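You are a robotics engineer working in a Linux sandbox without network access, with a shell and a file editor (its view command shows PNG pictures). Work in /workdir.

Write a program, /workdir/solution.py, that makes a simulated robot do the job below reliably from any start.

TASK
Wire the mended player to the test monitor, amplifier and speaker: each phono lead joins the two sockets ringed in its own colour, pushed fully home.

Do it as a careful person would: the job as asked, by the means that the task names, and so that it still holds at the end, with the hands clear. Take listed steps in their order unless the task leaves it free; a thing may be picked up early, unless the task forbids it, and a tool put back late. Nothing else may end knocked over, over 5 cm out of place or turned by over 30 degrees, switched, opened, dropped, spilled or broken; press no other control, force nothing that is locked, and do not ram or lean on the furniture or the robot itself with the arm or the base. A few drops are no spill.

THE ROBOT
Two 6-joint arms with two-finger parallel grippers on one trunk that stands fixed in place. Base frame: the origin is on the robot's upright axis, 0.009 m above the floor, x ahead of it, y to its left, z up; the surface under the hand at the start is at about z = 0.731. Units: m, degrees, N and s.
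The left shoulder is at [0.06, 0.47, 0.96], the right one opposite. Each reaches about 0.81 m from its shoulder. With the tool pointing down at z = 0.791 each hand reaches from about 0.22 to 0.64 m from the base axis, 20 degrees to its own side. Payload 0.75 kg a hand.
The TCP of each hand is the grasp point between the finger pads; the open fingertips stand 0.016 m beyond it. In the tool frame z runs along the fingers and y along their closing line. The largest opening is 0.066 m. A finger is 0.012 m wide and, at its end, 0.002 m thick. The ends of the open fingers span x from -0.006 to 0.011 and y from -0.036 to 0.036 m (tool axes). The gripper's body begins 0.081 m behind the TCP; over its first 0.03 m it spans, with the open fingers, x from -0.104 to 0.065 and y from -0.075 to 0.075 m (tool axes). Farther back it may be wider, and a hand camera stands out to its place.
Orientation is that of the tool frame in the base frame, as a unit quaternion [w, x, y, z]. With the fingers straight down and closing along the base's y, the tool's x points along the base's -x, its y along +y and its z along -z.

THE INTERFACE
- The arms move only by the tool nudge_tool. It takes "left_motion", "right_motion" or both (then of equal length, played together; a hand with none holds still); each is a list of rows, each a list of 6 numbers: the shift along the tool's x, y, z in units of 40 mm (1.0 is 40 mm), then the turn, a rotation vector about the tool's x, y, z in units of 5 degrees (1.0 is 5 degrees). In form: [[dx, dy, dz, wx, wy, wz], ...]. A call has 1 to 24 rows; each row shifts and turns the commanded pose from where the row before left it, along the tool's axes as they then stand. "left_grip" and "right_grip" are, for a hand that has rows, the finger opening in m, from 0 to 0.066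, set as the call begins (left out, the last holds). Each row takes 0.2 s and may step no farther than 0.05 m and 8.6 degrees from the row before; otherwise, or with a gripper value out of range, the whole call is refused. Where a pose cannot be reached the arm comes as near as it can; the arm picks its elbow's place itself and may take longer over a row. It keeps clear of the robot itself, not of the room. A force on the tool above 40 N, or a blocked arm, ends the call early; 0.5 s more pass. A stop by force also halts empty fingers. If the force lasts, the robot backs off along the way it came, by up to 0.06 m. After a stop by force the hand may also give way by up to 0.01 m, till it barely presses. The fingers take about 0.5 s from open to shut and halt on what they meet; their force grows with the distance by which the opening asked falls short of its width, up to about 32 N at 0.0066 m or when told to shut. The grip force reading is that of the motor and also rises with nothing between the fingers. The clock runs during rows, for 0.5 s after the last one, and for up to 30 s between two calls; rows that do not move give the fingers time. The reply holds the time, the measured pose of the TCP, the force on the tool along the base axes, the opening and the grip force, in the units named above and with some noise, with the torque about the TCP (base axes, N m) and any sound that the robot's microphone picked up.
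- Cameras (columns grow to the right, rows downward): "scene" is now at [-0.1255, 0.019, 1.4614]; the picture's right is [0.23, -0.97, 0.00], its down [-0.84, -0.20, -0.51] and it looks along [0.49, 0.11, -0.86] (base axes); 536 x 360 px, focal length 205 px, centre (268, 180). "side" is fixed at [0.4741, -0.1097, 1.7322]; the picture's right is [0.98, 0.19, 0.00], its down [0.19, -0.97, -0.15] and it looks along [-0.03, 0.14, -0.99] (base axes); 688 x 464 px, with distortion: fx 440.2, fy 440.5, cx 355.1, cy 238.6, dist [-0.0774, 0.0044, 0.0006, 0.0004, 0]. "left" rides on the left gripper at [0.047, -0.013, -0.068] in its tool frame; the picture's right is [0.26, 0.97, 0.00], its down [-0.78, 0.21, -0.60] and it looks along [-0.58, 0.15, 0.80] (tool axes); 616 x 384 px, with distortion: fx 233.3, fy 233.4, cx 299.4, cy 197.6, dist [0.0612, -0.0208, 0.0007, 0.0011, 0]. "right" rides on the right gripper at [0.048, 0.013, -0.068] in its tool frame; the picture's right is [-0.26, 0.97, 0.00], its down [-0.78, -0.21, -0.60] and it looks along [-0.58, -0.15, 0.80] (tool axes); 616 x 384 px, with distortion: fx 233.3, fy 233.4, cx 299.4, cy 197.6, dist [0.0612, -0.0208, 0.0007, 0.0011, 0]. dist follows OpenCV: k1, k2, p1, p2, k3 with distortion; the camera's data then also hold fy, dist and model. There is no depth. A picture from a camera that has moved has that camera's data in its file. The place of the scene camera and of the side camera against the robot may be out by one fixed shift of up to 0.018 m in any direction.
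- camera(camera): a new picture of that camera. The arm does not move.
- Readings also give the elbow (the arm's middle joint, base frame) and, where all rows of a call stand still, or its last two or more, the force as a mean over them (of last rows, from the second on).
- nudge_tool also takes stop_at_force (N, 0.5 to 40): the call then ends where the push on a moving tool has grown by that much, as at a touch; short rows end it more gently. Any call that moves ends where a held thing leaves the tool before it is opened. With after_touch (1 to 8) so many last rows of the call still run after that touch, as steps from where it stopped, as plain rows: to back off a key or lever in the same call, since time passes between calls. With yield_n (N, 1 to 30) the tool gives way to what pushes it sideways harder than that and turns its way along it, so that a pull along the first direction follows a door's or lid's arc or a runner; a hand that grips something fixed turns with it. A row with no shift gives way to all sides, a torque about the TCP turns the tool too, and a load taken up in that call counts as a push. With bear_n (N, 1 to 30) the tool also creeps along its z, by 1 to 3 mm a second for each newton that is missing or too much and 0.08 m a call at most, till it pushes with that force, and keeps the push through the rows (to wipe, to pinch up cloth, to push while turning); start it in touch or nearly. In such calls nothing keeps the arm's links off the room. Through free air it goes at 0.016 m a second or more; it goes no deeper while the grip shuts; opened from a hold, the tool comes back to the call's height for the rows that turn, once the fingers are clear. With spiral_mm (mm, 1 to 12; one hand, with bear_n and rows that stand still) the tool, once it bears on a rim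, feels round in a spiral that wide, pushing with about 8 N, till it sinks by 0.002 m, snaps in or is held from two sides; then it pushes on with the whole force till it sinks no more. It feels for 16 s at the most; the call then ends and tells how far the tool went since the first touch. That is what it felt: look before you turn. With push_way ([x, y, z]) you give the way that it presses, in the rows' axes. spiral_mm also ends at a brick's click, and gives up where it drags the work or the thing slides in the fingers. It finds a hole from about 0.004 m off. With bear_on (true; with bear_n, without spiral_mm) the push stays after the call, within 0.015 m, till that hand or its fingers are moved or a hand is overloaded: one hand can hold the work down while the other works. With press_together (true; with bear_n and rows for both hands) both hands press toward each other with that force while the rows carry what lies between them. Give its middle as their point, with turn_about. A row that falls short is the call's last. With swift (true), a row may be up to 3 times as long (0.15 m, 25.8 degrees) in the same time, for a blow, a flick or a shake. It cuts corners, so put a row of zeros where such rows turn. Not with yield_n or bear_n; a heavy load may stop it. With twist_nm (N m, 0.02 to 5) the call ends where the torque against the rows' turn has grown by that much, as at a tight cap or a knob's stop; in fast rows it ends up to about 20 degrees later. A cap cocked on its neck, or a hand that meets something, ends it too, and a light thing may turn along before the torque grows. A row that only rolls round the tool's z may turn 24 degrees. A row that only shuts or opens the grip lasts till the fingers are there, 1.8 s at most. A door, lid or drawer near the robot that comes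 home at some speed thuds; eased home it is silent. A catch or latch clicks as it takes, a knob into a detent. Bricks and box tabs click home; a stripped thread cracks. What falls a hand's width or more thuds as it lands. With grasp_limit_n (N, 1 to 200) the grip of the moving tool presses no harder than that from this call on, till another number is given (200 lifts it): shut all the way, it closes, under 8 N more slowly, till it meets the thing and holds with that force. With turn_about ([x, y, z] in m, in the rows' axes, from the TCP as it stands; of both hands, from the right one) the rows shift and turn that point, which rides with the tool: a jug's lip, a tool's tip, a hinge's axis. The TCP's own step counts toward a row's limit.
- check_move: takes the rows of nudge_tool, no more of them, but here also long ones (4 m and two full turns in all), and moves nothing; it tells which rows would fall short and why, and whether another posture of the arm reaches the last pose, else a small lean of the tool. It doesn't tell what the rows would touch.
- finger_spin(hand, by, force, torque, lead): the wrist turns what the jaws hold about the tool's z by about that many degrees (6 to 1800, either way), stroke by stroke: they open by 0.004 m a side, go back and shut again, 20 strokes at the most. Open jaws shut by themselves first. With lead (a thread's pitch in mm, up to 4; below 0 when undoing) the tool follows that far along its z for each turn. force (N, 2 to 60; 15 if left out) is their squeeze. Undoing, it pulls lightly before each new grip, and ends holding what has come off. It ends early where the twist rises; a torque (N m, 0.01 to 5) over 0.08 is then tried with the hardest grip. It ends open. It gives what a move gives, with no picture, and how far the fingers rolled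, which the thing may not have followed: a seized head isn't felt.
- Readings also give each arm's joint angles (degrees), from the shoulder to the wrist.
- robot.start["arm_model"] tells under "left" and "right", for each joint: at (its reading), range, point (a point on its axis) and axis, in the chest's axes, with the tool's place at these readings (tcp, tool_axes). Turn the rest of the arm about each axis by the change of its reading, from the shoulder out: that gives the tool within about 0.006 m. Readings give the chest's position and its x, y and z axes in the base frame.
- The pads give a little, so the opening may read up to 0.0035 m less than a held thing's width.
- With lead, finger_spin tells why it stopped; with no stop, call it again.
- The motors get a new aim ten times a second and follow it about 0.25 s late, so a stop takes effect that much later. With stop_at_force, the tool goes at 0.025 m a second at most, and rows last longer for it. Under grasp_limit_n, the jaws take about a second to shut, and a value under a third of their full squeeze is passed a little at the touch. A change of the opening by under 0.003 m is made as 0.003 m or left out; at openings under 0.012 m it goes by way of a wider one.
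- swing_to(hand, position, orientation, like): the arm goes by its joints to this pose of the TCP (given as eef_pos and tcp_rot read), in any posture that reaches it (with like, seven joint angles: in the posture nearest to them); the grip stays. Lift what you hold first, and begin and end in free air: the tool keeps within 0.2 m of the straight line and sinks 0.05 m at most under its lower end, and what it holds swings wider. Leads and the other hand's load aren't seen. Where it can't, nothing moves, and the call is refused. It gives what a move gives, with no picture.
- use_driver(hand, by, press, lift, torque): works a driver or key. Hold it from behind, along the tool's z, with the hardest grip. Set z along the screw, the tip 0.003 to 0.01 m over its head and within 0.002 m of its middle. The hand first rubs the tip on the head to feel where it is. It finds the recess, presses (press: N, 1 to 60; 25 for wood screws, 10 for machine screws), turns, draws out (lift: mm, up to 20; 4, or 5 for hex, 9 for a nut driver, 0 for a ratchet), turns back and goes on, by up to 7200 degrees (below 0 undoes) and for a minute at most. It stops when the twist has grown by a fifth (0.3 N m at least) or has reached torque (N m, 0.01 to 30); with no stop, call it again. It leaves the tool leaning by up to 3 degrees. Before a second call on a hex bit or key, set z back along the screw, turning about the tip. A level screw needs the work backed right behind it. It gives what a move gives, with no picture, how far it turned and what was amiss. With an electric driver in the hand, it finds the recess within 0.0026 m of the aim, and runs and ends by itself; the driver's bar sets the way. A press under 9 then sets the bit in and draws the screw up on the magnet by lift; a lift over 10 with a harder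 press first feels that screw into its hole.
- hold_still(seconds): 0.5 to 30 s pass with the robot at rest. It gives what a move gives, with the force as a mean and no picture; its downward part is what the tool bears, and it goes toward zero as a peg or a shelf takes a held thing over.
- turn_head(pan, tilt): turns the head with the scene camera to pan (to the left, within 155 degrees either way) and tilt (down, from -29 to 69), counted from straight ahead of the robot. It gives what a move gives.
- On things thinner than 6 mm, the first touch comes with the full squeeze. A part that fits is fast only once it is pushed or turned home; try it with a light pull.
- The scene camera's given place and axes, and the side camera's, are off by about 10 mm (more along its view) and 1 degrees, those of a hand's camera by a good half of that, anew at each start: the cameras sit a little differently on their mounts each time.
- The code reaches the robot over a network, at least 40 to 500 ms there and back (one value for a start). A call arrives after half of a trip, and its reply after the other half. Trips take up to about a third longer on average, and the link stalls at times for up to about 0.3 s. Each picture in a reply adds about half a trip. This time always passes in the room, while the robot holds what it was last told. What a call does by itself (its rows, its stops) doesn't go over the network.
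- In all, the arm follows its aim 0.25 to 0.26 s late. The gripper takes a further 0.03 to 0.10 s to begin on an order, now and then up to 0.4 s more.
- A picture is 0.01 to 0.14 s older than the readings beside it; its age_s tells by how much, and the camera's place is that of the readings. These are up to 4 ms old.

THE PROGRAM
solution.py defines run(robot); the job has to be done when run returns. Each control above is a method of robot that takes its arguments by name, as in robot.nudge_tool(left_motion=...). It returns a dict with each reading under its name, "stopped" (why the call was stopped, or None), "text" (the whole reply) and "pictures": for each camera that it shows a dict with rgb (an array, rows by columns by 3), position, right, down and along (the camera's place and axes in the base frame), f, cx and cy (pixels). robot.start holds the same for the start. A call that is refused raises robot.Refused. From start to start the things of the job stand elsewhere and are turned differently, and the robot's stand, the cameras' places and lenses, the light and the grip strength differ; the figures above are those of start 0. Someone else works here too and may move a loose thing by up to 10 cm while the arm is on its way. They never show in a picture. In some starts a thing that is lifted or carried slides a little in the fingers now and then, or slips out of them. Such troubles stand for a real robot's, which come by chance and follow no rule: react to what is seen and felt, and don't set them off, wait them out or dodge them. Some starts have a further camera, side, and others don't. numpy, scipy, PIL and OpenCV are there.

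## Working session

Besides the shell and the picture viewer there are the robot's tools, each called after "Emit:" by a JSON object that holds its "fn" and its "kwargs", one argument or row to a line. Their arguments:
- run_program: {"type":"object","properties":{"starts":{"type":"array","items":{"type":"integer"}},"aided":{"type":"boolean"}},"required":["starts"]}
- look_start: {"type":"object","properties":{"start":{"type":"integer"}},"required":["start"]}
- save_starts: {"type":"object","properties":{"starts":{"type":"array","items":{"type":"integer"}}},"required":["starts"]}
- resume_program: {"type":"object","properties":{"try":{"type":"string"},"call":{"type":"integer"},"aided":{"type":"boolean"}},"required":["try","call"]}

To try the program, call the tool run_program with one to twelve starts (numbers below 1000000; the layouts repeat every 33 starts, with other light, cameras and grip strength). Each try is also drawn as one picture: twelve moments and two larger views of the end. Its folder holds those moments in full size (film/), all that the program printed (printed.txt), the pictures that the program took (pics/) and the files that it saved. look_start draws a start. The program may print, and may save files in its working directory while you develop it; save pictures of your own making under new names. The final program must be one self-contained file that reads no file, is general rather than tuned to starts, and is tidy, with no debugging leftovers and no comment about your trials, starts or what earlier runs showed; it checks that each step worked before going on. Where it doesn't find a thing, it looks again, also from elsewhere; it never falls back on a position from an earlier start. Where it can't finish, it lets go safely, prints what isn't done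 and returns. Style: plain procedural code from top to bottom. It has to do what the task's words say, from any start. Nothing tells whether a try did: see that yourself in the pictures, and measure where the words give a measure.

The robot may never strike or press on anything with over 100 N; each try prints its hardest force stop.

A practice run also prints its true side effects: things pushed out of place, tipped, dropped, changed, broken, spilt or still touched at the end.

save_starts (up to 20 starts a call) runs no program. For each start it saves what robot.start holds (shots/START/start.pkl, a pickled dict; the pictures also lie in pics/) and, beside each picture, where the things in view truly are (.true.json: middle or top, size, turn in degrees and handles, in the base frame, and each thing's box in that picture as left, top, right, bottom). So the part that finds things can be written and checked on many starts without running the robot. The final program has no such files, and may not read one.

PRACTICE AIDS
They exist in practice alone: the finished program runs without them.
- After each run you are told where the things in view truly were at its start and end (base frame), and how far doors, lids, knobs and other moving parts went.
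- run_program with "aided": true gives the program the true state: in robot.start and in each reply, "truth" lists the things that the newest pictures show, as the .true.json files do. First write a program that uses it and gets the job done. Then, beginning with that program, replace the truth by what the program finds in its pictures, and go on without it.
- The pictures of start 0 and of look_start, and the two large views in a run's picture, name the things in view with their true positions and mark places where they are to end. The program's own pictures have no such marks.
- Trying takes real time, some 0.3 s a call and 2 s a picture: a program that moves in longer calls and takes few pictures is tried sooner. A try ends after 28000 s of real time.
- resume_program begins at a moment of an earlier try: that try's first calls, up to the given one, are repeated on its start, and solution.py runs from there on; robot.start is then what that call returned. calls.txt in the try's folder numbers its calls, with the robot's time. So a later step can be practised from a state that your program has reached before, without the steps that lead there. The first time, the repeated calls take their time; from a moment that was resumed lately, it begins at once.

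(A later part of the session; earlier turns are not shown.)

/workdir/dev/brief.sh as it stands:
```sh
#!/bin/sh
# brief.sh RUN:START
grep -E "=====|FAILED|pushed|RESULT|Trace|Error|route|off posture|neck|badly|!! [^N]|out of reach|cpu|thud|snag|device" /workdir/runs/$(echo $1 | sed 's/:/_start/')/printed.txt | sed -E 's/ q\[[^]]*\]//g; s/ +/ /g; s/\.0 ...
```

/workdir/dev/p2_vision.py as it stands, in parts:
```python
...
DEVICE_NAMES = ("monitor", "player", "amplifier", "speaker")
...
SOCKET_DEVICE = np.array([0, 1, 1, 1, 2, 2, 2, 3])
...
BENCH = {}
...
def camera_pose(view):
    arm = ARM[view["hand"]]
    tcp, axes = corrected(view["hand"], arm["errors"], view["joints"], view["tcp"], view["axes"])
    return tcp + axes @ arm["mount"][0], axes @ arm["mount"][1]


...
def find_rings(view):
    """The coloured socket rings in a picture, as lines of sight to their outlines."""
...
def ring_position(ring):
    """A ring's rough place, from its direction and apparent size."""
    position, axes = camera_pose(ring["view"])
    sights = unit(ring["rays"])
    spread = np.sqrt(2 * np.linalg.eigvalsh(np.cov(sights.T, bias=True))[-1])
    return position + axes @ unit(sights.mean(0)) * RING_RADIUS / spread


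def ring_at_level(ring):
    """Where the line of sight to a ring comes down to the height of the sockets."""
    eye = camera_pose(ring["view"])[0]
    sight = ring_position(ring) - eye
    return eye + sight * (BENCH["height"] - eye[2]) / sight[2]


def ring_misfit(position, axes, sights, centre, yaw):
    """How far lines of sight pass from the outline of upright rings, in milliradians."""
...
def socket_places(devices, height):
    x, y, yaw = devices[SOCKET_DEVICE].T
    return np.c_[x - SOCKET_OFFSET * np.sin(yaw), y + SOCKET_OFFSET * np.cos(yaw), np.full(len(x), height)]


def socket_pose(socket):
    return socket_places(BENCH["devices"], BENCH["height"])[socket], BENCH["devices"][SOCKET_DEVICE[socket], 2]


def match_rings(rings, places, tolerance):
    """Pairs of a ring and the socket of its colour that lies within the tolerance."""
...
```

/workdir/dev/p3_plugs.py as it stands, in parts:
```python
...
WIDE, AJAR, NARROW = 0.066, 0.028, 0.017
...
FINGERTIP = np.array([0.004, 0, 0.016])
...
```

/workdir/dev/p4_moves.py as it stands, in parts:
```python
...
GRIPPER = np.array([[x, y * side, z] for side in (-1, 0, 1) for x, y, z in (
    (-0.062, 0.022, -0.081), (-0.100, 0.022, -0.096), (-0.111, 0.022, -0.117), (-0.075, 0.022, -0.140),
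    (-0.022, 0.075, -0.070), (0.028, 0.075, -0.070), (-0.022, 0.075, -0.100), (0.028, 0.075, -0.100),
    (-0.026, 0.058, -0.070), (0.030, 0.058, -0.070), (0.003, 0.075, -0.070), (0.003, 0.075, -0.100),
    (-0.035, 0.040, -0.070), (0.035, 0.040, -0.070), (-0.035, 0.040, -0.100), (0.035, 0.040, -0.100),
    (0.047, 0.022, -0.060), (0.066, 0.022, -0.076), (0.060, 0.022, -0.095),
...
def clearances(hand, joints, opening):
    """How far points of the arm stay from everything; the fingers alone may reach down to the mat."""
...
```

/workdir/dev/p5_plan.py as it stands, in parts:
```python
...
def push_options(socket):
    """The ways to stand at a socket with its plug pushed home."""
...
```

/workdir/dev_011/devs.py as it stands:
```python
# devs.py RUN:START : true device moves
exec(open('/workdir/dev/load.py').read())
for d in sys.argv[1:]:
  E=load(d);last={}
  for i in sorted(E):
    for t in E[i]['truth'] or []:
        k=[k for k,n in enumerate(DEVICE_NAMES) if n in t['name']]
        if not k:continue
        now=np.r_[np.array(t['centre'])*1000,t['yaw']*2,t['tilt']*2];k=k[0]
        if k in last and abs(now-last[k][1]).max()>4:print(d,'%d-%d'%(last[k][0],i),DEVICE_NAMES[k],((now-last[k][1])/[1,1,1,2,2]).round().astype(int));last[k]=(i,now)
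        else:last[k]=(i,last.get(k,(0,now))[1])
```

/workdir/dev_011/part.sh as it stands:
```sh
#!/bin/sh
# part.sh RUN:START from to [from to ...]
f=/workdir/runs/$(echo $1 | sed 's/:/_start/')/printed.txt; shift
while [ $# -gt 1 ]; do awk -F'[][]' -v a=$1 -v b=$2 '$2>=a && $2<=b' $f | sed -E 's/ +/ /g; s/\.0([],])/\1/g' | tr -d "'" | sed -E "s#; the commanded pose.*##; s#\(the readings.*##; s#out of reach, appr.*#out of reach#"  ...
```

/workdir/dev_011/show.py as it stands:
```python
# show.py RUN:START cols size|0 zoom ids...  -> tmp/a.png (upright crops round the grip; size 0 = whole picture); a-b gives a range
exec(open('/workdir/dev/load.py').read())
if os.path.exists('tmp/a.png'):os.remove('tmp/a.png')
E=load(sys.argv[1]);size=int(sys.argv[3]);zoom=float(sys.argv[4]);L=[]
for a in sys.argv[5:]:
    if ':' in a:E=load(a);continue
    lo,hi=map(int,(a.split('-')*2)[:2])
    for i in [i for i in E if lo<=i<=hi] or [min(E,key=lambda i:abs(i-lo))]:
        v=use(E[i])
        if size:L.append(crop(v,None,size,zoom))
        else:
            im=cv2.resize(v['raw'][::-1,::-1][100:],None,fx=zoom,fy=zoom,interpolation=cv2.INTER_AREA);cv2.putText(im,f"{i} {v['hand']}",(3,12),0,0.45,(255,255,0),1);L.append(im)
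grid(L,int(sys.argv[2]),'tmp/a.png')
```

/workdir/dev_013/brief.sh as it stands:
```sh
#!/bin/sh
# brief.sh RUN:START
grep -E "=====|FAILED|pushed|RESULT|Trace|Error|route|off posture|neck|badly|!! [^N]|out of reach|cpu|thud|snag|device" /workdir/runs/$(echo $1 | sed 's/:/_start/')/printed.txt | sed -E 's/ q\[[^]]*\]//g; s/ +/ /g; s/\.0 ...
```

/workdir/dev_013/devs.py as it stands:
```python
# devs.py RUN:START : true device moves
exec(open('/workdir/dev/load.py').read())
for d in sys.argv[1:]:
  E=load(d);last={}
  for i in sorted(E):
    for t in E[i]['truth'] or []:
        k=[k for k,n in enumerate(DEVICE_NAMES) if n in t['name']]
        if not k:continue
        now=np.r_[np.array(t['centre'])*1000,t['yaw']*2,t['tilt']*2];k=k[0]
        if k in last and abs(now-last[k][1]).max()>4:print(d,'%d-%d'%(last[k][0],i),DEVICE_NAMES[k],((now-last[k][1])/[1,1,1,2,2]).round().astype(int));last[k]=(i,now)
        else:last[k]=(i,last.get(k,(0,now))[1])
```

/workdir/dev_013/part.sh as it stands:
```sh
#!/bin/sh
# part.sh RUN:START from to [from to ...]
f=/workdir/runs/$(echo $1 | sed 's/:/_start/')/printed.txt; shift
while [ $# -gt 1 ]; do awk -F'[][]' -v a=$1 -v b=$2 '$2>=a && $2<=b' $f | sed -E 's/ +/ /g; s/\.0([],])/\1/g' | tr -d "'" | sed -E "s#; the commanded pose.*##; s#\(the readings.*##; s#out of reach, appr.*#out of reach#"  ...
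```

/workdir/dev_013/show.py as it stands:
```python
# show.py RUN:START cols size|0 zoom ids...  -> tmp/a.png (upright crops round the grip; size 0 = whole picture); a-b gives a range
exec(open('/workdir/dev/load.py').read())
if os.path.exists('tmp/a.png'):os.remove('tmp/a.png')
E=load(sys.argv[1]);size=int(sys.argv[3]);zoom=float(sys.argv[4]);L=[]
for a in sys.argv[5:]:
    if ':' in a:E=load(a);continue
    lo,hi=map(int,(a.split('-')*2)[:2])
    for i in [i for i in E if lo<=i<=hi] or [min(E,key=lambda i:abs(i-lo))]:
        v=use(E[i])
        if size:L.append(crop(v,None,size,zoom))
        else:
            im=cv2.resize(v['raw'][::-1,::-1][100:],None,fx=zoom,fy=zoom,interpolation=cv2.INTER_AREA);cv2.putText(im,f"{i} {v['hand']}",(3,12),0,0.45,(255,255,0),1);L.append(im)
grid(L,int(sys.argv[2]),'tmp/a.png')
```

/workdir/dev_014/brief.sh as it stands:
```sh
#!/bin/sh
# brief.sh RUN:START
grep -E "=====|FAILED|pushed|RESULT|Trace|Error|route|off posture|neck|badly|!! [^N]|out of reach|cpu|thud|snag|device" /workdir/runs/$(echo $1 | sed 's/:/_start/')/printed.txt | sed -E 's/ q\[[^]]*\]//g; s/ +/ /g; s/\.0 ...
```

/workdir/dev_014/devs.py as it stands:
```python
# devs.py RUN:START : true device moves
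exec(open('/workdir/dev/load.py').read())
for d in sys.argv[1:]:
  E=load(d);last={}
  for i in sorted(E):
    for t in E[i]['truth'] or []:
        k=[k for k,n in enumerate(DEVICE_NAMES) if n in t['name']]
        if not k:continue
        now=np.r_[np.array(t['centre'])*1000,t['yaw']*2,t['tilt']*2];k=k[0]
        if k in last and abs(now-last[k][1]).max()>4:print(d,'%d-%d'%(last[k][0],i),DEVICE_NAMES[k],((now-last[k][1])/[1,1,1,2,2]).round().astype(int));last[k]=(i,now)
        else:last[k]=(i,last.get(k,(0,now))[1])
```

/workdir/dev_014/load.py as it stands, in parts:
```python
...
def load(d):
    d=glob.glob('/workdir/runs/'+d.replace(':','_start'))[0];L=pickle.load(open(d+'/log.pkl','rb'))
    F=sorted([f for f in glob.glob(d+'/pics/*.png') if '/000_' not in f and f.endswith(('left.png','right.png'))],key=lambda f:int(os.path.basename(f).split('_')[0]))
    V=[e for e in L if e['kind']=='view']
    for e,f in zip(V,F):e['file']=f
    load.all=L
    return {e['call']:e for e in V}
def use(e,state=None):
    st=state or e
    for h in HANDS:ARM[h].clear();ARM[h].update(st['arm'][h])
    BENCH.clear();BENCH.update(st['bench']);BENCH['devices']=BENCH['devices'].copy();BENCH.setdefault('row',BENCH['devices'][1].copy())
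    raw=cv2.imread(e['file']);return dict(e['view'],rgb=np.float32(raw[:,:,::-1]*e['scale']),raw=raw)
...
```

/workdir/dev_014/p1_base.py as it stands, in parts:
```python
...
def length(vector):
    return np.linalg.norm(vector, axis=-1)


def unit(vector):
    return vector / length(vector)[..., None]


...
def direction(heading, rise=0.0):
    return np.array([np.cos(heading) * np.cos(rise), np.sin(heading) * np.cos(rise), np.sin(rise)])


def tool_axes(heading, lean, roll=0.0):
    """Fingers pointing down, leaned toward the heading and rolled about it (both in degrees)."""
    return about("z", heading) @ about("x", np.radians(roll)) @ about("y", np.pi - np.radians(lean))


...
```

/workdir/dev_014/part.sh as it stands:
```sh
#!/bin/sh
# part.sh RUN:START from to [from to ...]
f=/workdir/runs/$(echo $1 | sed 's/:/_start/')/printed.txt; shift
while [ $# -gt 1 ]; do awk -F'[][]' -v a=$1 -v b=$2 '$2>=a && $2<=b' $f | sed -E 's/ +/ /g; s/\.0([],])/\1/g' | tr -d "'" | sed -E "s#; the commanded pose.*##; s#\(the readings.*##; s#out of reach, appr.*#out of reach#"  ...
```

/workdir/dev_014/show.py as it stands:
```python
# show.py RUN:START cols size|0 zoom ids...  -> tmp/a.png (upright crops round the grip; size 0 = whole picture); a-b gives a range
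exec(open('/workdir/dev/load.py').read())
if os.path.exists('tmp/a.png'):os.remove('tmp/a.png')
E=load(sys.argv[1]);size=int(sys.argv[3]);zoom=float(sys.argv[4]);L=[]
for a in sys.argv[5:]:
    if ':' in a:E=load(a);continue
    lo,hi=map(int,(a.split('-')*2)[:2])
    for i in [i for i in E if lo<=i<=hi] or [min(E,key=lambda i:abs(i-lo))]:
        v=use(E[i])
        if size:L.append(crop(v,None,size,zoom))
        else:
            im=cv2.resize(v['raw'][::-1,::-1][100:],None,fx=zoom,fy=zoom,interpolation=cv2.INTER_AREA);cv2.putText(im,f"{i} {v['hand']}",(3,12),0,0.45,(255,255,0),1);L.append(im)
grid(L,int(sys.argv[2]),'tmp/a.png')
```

View /workdir/tmp/a.png

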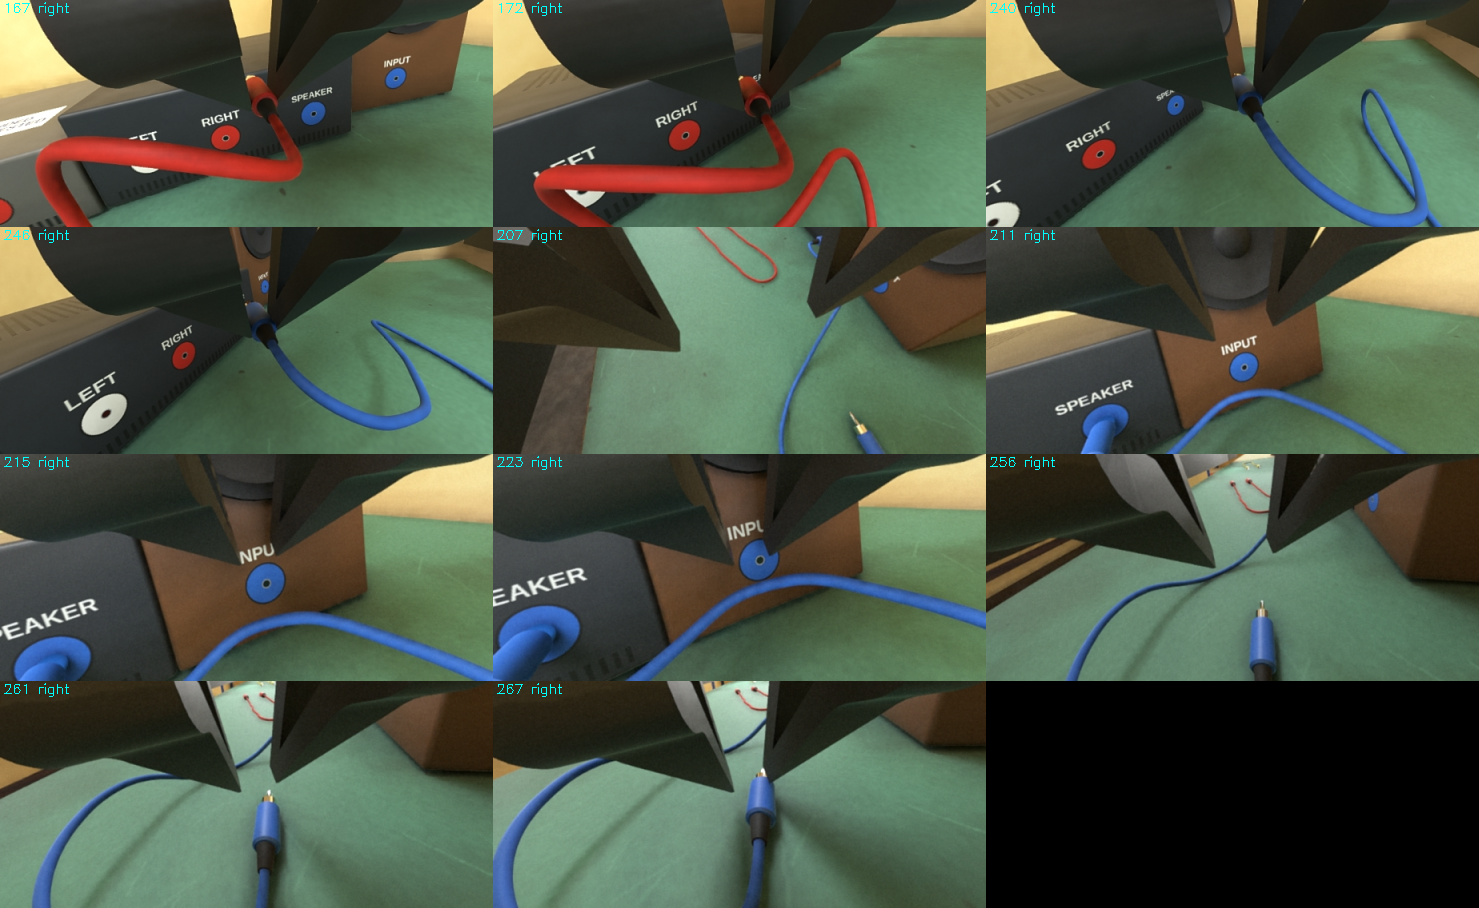

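```bash
cd /workdir && sh dev/part.sh 016:26 1184 1231 1264 1309 1634 1695| grep -v scan | cut -c1-130; python3 - <<'E'
exec(open('dev/load.py').read())
E=load('016:26');v=use(E[1230]);print(BENCH['devices'])
for p in push_options(7):
    place,yaw=socket_pose(7);print(p['lean'],p['roll'],round(p['cost'],2),(clearances('right',p['joints'],AJAR)[:len(GRIPPER)].min()*1000).round(1))
for lean in (35,39,43,47,50,53):
    a=tool_axes(0,lean);P=(GRIPPER-FINGERTIP)@a.T;print(lean,'ahead',P[:,0].max().round(4),'low',P[:,2].min().round(4))
E
python3 dev/show.py 016:26 6 150 1.6 1185-1230 1265-1308
```

```text
[1184] ===== right 43/0/0 c0.0 q[ -1 34 118 -121 -52 36] (blue, [404, -328], 95) -> right 43/None/0 c0.7 q[ 26 28 120 69 -20 -46] 
[1188] look 1 [-2.3 -0.8 6.5] 12.762 [-2.7 -1.7 12.4] 0.938 0.938 0.12 0.028
[1192] look 1 [ 0.1 -1.4 1.1] 13.875 [-0.1 -0.1 0.2] 0.871 0.889 -0.165 0.017
[1195] at 0.013 [-0.2 0.4 0. ] [-0.8 0.4 2.1]
[1198] at 0 [-1.1 0. -1. ] [-2. -0.9 -1.6]
[1199] look 0 [ 0. 0.8 -0.5] 13.411 [-0.3 -0.1 0.4] 0.933 0.874 0.02 0.017
[1199] at 0 [-1.7 0.2 -0.4] [-2. -0.9 -1.6]
[1200] shut 10.9 [-1.3 0.2 0. ]
[1202] held [-0.1 -0.1 -0.2] [ -8.1 0.4 -11.2] 1.0 0.134 1
[1227] ring [-0.2 0.7 0.7] 48 2
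[1230] held [ 0.1 0.1 -0.1] [-0.3 0.2 -0.5] 1.0 0.368 1
[1230] badly held True
[1230] FAILED push
[1264] ===== right 43/-15/0 c0.2 q[ -1 39 107 -135 -63 36] (blue, [413, -342], 126) -> right 43/None/0 c1.1 q[ 26 28 120 69 -20 -4
[1268] look 1 [-3.6 3.5 1.1] 7.341 [-3.4 -3.6 9. ] 0.906 0.906 0.954 0.028
[1273] look 0 [-2. -5.3 2.6] 9.957 [-2.6 -2.3 -0.4] 0.839 0.429 0.372 0.024
[1273] at 0.013 [-0.3 0.1 -0.6] [ 2.8 -0.7 1.2]
[1275] at 0 [0.5 0.2 0.1] [ 3.7 -0.2 2.7]
[1276] look 0 [ 0.8 -1.2 0.7] 8.565 [-0.6 -0.9 1.3] 0.812 0.389 0.178 0.024
[1276] at 0 [-0.2 1.2 0.4] [ 3.7 -0.2 2.7]
[1277] shut 11.1 [-1.8 0. 1.9]
[1279] held [ 3.4 -0.2 -4.5] [-5. -0.9 -6.2] 0.909 1.222 7
[1304] ring [-0.3 0.6 0.7] 48 2
[1308] held [ 0.2 -0.2 -0. ] [-0.6 0.5 -0.9] 1.0 0.966 1
[1308] badly held True
[1308] FAILED push
[1634] ===== right 43/0/0 c0.0 q[ 39 29 133 24 -26 -10] (blue, [418, -227], 24) -> right 43/None/0 c2.7 q[ 26 28 120 69 -20 -46] 7
[1637] look 1 [ 1.1 -0.3 0. ] 6.202 [-0.2 0.5 -0.3] 1.0 1.0 0.326 0.028
[1641] look 1 [ 0.1 0.1 -0.1] 6.137 [ 0.1 -0.1 0.6] 1.0 1.0 0.234 0.017
[1643] at 0.013 [0.1 0.1 0.5] [2.3 0. 2.9]
[1645] at 0 [-0.4 -0.6 0.6] [1.4 1.3 3.6]
[1646] look 0 [-0.9 -0.3 0.7] 6.874 [ 0. -0. -0.1] 0.969 0.969 0.079 0.017
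[1646] at 0 [ 0.6 -0.7 -0.1] [1.4 1.3 3.6]
[1647] shut 11.1 [0.5 0.8 3.2]
[1649] held [ 0.1 -0.2 0. ] [-0. 0.5 -0. ] 1.0 0.244 1
[1655] ring [-1.9 0.4 0.3] 16 1
[1658] device 0.13 32.0 -8.022 0.441 0.0
[1658] ring [-6.2 1.4 -2.1] 4 1
[1663] device 0.13 -33.0 9.025 0.83 -0.226
[1663] ring [-1.3 -3.3 1.3] 48 2
[1669] held [ 0.1 0.1 -0.1] [ 0.3 -0.1 0.3] 1.0 0.501 1
[1673] ring [ 0.2 -4.3 0.2] 0
[1692] !! None [heard: snap]
[1694] pushed 16 1.925 12.175 [-8. 3.3 -6.5] home
[[ 0.47  0.33  0.34]
 [ 0.51  0.1   0.07]
 [ 0.53 -0.15  0.07]
 [ 0.53 -0.33 -0.04]]
35 ahead 0.021 low 0.0376
39 ahead 0.0103 low 0.032
43 ahead -0.0003 low 0.025
47 ahead -0.011 low 0.0174
50 ahead -0.0189 low 0.0116
53 ahead -0.0269 low 0.0059
```

View /workdir/tmp/a.png

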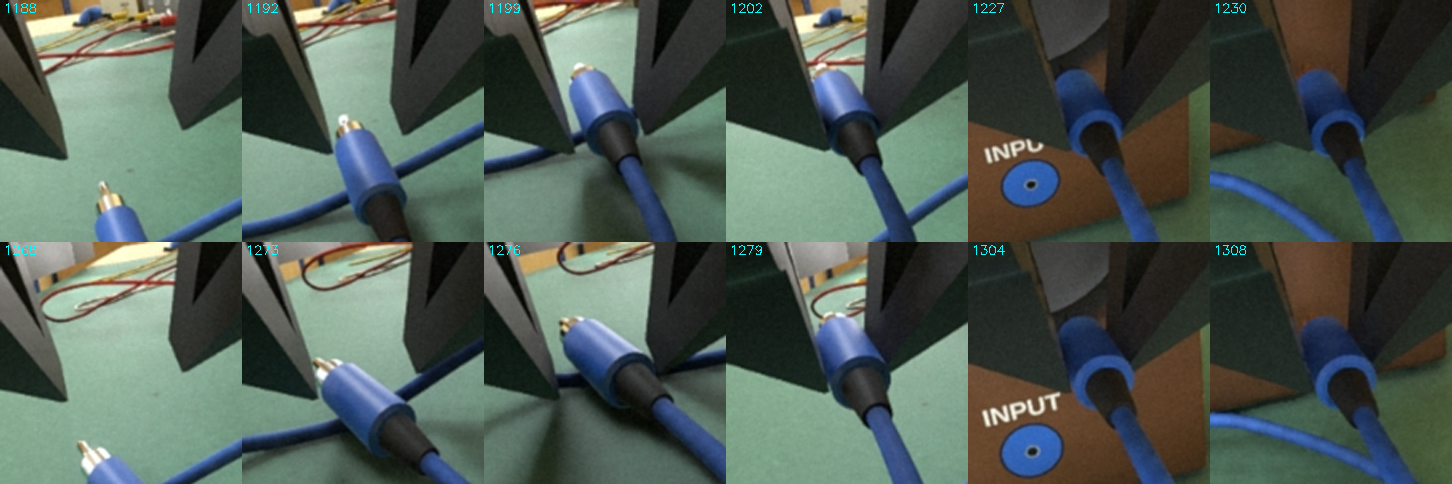

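```bash
cd /workdir && cat tmp/t30.py | head -30; cat > tmp/t63.py <<'E'
import sys;args=sys.argv[1:];sys.argv=sys.argv[:1]
exec(open('/workdir/tmp/t30.py').read())
R=[]
for name in args:
    E=load(name);ids=[i for i in E if i>40];D0=E[ids[0]]['bench']['devices'].copy();first={};last={}
    for i in sorted(E):
        for t in E[i]['truth'] or []:
            for k,n in enumerate(DEVICE_NAMES):
                if n in t['name']:
                    y=np.radians(t['yaw']+90);p=np.r_[np.array(t['centre'][:2])-0.105*direction(y)[:2],y];first.setdefault(k,p);last[k]=p
        if i<=40 or i>700:continue
        v=use(E[i]);T=np.array([D0[k]+last[k]-first[k] for k in range(4)]);P=socket_places(T,BENCH['height'])
        for ring,s in match_rings(find_rings(v),P,0.08):
            cam=camera_pose(v);p=ring_position(ring)
            f=least_squares(lambda x:ring_misfit(*cam,ring['rays'],x[:3],x[3]),np.r_[p,BENCH['row'][2]],x_scale='jac',max_nfev=20)
            sd=np.sqrt(np.linalg.inv(f.jac.T@f.jac)[3,3])
            R.append((length(p-cam[0]),unit(cam[0]-p)[2],np.degrees(f.x[3]-T[SOCKET_DEVICE[s],2]),np.degrees(sd),*(ring_at_level(ring)-P[s])[:2]*1000,*(f.x[:3]-P[s])*1000,s,i,int(name.split(':')[1])))
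R=np.array(R);np.save('tmp/t63.npy',R)
for lo,hi in ((0,.13),(.13,.16),(.16,.2),(.2,.25),(.25,.3),(.3,1)):
    m=(R[:,0]>lo)&(R[:,0]<=hi)
    print(lo,hi,m.sum(),'yaw',np.percentile(abs(R[m,2]),[50,90,99,100]).round(1),'sd',np.median(R[m,3]).round(1),'level',np.percentile(length(R[m,4:6]),[50,90,99,100]).round(1),'size',np.percentile(length(R[m,6:9]),[50,90,99,100]).round(1))
E
time python3 tmp/t63.py 016:29 016:26 016:17 016:13 016:7 016:28 014:21
```

```text
exec(open('/workdir/dev/load.py').read())
import re
def scans(d):
    E=load(d);T=open(glob.glob('/workdir/runs/'+d.replace(':','_start'))[0]+'/printed.txt').read()
    ends=[int(m) for m in re.findall(r'\[(\d+)\] scan',T)];out=[]
    for e in ends:
        ids=[]
        for i in sorted([i for i in E if i<=e],reverse=True):
            v=E[i]['view']
            if v['opening']<0.06 or i<37 or len(ids)==10:break
            ids.append(i)
        if ids: out.append(ids[::-1])
    return E,out
def true_devices(E,upto):
    D={}
    for i in sorted(E):
        for t in E[i]['truth'] or []:
            for k,n in enumerate(DEVICE_NAMES):
                if n in t['name'] and (i<=upto or k not in D):D[k]=t
    return np.array([np.r_[np.array(D[k]['centre'][:2])-[.082,.086,.086,.0855][k]*direction(np.radians(D[k]['yaw']+90))[:2],np.radians(D[k]['yaw']+90)] for k in range(4)])
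def mat_map(views):
    grid, total, weight = mat_grid(0.003), 0, 1e-6
    for view in views:
        camera = camera_pose(view)
        spots, steepness = pixels(view, camera, grid), unit(camera[0] - grid)[..., 2]
        red, green, blue = cv2.split(cv2.GaussianBlur(view["rgb"], (0, 0), 0.7))
        layers = [(green > 1.15 * red + 0.03) & (green > 0.95*blue)] + [colour_image(view, colour) > 0.1 for colour in COLOURS]
        seen = sample(visible(view), spots) * (steepness > 0.3) * steepness ** 2
        total = total + seen * np.array([sample(np.float32(layer), spots) for layer in layers])
        weight = weight + seen
0 0.13 14 yaw [0.4 1.6 2.5 2.7] sd 0.4 level [1.8 2.7 3.4 3.5] size [2.4 3.3 3.3 3.3]
0.13 0.16 46 yaw [0.4 1.7 2.9 3.2] sd 0.8 level [ 1.9  5.3 10.1 11.2] size [ 1.9  4.6  8.5 10.6]
0.16 0.2 135 yaw [0.4 1.2 3.6 4.8] sd 0.7 level [ 1.4  4.4 13.2 16.9] size [ 2.8  5.   9.  11. ]
0.2 0.25 206 yaw [0.5 1.3 2.4 5.1] sd 0.7 level [ 1.1  2.5  9.9 13.9] size [ 3.6  7.  11.1 18.5]
0.25 0.3 397 yaw [0.4 1.4 3.8 6.4] sd 1.0 level [ 1.   2.3  7.8 64.5] size [ 3.7  8.9 14.7 19.4]
0.3 1 384 yaw [ 1.5  3.4  5.  23.3] sd 1.1 level [  1.3   3.2  29.4 308.7] size [ 3.7 10.  23.1 28.9]
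real	0m29.244s
user	0m28.769s
sys	0m2.974s
```

```bash
cd /workdir && for s in 17 20 18 25 27 28 30 32 7 13; do echo "--- $s $(grep -ac ===== runs/016_start$s/printed.txt) jobs $(grep -a ' cpu' runs/016_start$s/printed.txt)"; sh dev/brief.sh 016:$s 125 | grep -v "home$\|RESULT\|cpu\|device\|out of reach" | grep -B1 -v "=====" | grep -v '^--' | sed 's/===== //'; python3 dev/devs.py 016:$s; done; grep -ah " shut " runs/016_*/printed.txt | awk '{print $3}' | sort -n | uniq -c | tr '\n' ';' | sed 's/  */ /g'
```

```text
--- 17 12 jobs [903] cpu 105.602
[209] left -20/0/0 c0.0 (white, [460, 97], -164) -> DRAW
[214] FAILED pick
[365] left 35/0/0 c0.2 (white, [490, -2], -59) -> left 35/None/-12 c1.8 2
[446] !! stopped in row 3 (left hand): the arm was blocked; the commanded pose is now the measured one [stopped in row 3 (lef
[447] pushed 40 -1.098 18.935 [-2.5 4.4 0. ] stuck
--- 20 10 jobs [791] cpu 86.304
--- 18 9 jobs [754] cpu 62.526
[349] left 35/0/0 c0.1 (white, [457, -23], -69) -> left 35/None/0 c2.6 2
[430] !! stopped in row 4 (left hand): the arm was blocked; the commanded pose is now the measured one [stopped in row 4 (lef
[431] pushed 41 0.188 20.023 [ 0.1 1.3 -0.2] stuck
--- 25 10 jobs [839] cpu 80.949
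--- 27 11 jobs [849] cpu 84.524
[531] right 35/30/0 c1.3 (white, [334, -1], -50) -> right 35/None/0 c0.6 4
[576] pushed 16 -13.627 13.149 [-13.9 1.1 -1.3] missed
[579] FAILED push
--- 28 10 jobs [837] cpu 92.378
[656] left 35/15/0 c0.2 (white, [387, 8], -44) -> left 35/None/-24 c1.7 2
[715] pushed 27 -10.941 13.081 [-11.1 -6.4 -1. ] missed
[718] FAILED push
--- 30 9 jobs [808] cpu 68.938
[443] right 35/30/0 c2.2 (white, [496, -79], -68) -> right 35/None/0 c0.9 2
[478] pushed 0 -20.691 0.0 [ 4.9 8.1 -4.3] tipped
--- 32 10 jobs [771] cpu 76.295
--- 7 13 jobs [1008] cpu 114.646
[466] right 35/0/0 c0.0 (white, [281, 32], 124) -> right 35/None/0 c0.7 2
[471] FAILED pick
[604] right 27/15/0 c0.4 (white, [309, 22], -19) -> right 27/None/0 c1.1 2
[666] pushed 32 11.982 10.563 [-15.3 -3.3 -2. ] tipped
[670] FAILED push
[777] left 35/0/0 c0.0 (yellow, [359, 144], -132) -> left 35/None/0 c0.7 1
[846] pushed 24 10.911 6.033 [-7.3 2.1 -4.2] tipped
[901] !! stopped in row 3 (left hand): the arm was blocked; the commanded pose is now the measured one [stopped in row 3 (lef
[902] pushed 36 7.431 20.308 [ 1.1 -3.1 0.6] stuck
016:7 63-106 monitor [-8 -2  0  0  0]
016:7 63-106 player [-11  -6   0   5   0]
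016:7 819-848 player [ 9  5  0 -4  0]
--- 13 12 jobs [946] cpu 105.309
[105] right 43/0/0 c0.0 (blue, [335, -195], 131) -> right 43/None/12 c1.1 7
[176] pushed 29 25.633 16.274 [-10.7 -2.8 1.5] stuck
[631] left 35/0/0 c0.0 (yellow, [368, 29], -83) -> left 35/None/0 c0.6 1
[715] !! stopped in row 6 (left hand): the arm was blocked; the commanded pose is now the measured one [stopped in row 6 (lef
[836] right 27/15/0 c0.3 (white, [343, -106], -82) -> right 27/None/0 c0.9 4
[914] !! stopped in row 24 (right hand): the force on the tool passed its limit at 40 N (the readings are from after the stop
[916] !! stopped in row 5 (right hand): the force on the tool passed its limit at 40 N (the readings are from after the stop)
016:13 68-98 speaker [-15 -12   0  12   0]
016:13 141-180 speaker [ 8  4  0 -3  0]
 5 0.0; 7 10.7; 27 10.8; 24 10.9; 40 11.0; 46 11.1; 4 11.2; 4 11.3;
```

```bash
cd /workdir && (sh dev/part.sh 016:30 443 500; sh dev/part.sh 016:13 900 925;  sh dev/part.sh 016:7 846 910; sh dev/part.sh 016:27 545 579; sh dev/part.sh 016:28 670 718) | grep -v " scan \| look \| at " | cut -c1-150; python3 dev/show.py 016:30 3 0 0.8 462-484 016:13 911-921 016:27 556-579 016:28 686-718
```

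```text
[443] ===== right 35/30/0 c2.2 q[ 54 66 45 -37 73 104] (white, [496, -79], -68) -> right 35/None/0 c0.9 q[ 52 53 66 -39 44 74] 2
[460] shut 11.3 [2.8 4.4 2.5]
[462] held [-2.2 0.2 0.3] [-0.7 0.2 -1.1] 0.571 -0.53 7
[466] ring [-0.9 0.3 -0.4] 48 4
[468] held [ 0.2 -0. 0.2] [0.7 0.2 1. ] 0.714 -0.42 7
[472] ring [-0.6 0.4 -0.6] 0
[478] pushed 0 -20.691 0.0 [ 4.9 8.1 -4.3] tipped
[480] held [-0.5 0.2 -0. ] [-1.1 0.7 -1.7] 0.85 -0.303 1
[483] socket 2 no plug TRUE [-18.8 -33.7 -29.5] tilt 90
[487] check 2 -50 empty
[491] ===== right 35/15/0 c0.8 q[ 54 57 65 -42 55 97] (white, [494, -75], -34) -> right 35/None/0 c0.9 q[ 52 53 66 -39 44 74] 2
[901] !! None [heard: snap]
[903] pushed 30 4.796 20.284 [-26.6 -2.8 -0.9] home
[907] socket 4 [-0.1 1.6 0.3] 30 proud -3.384 0.594 TRUE [-0.4 -0.5 0.5] tilt 88
[911] device 0.22 38.0 -22.061 0.385 0.138
[911] socket 7 [-0.1 -1.1 0. ] 28 proud -2.39 0.781 TRUE [0.5 0.9 0.5] tilt 89
[911] check 7 -50 home
[913] socket 6 no plug TRUE [-0.2 -0.8 -0.5] tilt 90
[913] check 6 -50 None
[920] socket 6 [-13.2 -1.3 -0.9] 9 proud -4.861 0.719 TRUE [-0.2 -0.8 -0.5] tilt 90
[920] check 6 45 None
[922] socket 6 [-13.5 -4.9 -0.5] 15 proud 9.847 0.125 TRUE [-0.2 -0.8 -0.5] tilt 90
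[922] check 6 0 None
[924] socket 6 no plug TRUE [-0.2 -0.8 -0.5] tilt 90
[924] check 6 -25 None
[846] pushed 24 10.911 6.033 [-7.3 2.1 -4.2] tipped
[848] held [-2.7 0.2 -1.9] [ -6.5 0.1 -12.4] 0.455 0.419 7
[851] socket 1 [ 4.4 10.5 0.4] 29 proud -0.716 0.594 TRUE [-5. -1.7 1.5] tilt 86
[855] socket 1 [1.2 2. 0.8] 31 proud 2.369 0.906 TRUE [-5. -1.7 1.5] tilt 86
[855] check 1 -50 home
[858] socket 1 [-1.4 -1. 0.5] 35 proud 0.134 0.656 TRUE [-5. -1.7 1.5] tilt 86
[863] regrip 10.9
[901] !! stopped in row 3 (left hand): the arm was blocked
[902] pushed 36 7.431 20.308 [ 1.1 -3.1 0.6] stuck
[906] socket 1 [5.5 4. 0.8] 32 proud 0.548 0.688 TRUE [-4.7 -3.3 0.5] tilt 87
[547] shut 11.0 [-2.3 -7.1 5.5]
[549] held [-1.6 1.3 -1.2] [-0.1 0.8 -0.1] 0.75 -0.176 7
[554] ring [0.4 0.1 0.5] 48 3
[557] held [ 0.1 -0.3 0.4] [0.2 0.1 0.3] 0.95 -0.215 1
[559] ring [1. 0.2 0.1] 0
[576] pushed 16 -13.627 13.149 [-13.9 1.1 -1.3] missed
[578] missed
[579] FAILED push
[675] shut 11.0 [ 4.6 -6.5 -0.1]
[677] held [-1.6 -1.2 0.6] [-1.3 -2.7 -2. ] 0.85 -0.046 1
[680] ring [1.4 0.5 0.3] 48 2
[683] held [-0.2 0. 0.3] [-0.1 -0.2 -0.2] 0.85 -0.052 1
[685] ring [ 2.6 -0.2 -0.5] 0
[715] pushed 27 -10.941 13.081 [-11.1 -6.4 -1. ] missed
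[717] missed
[718] FAILED push
```

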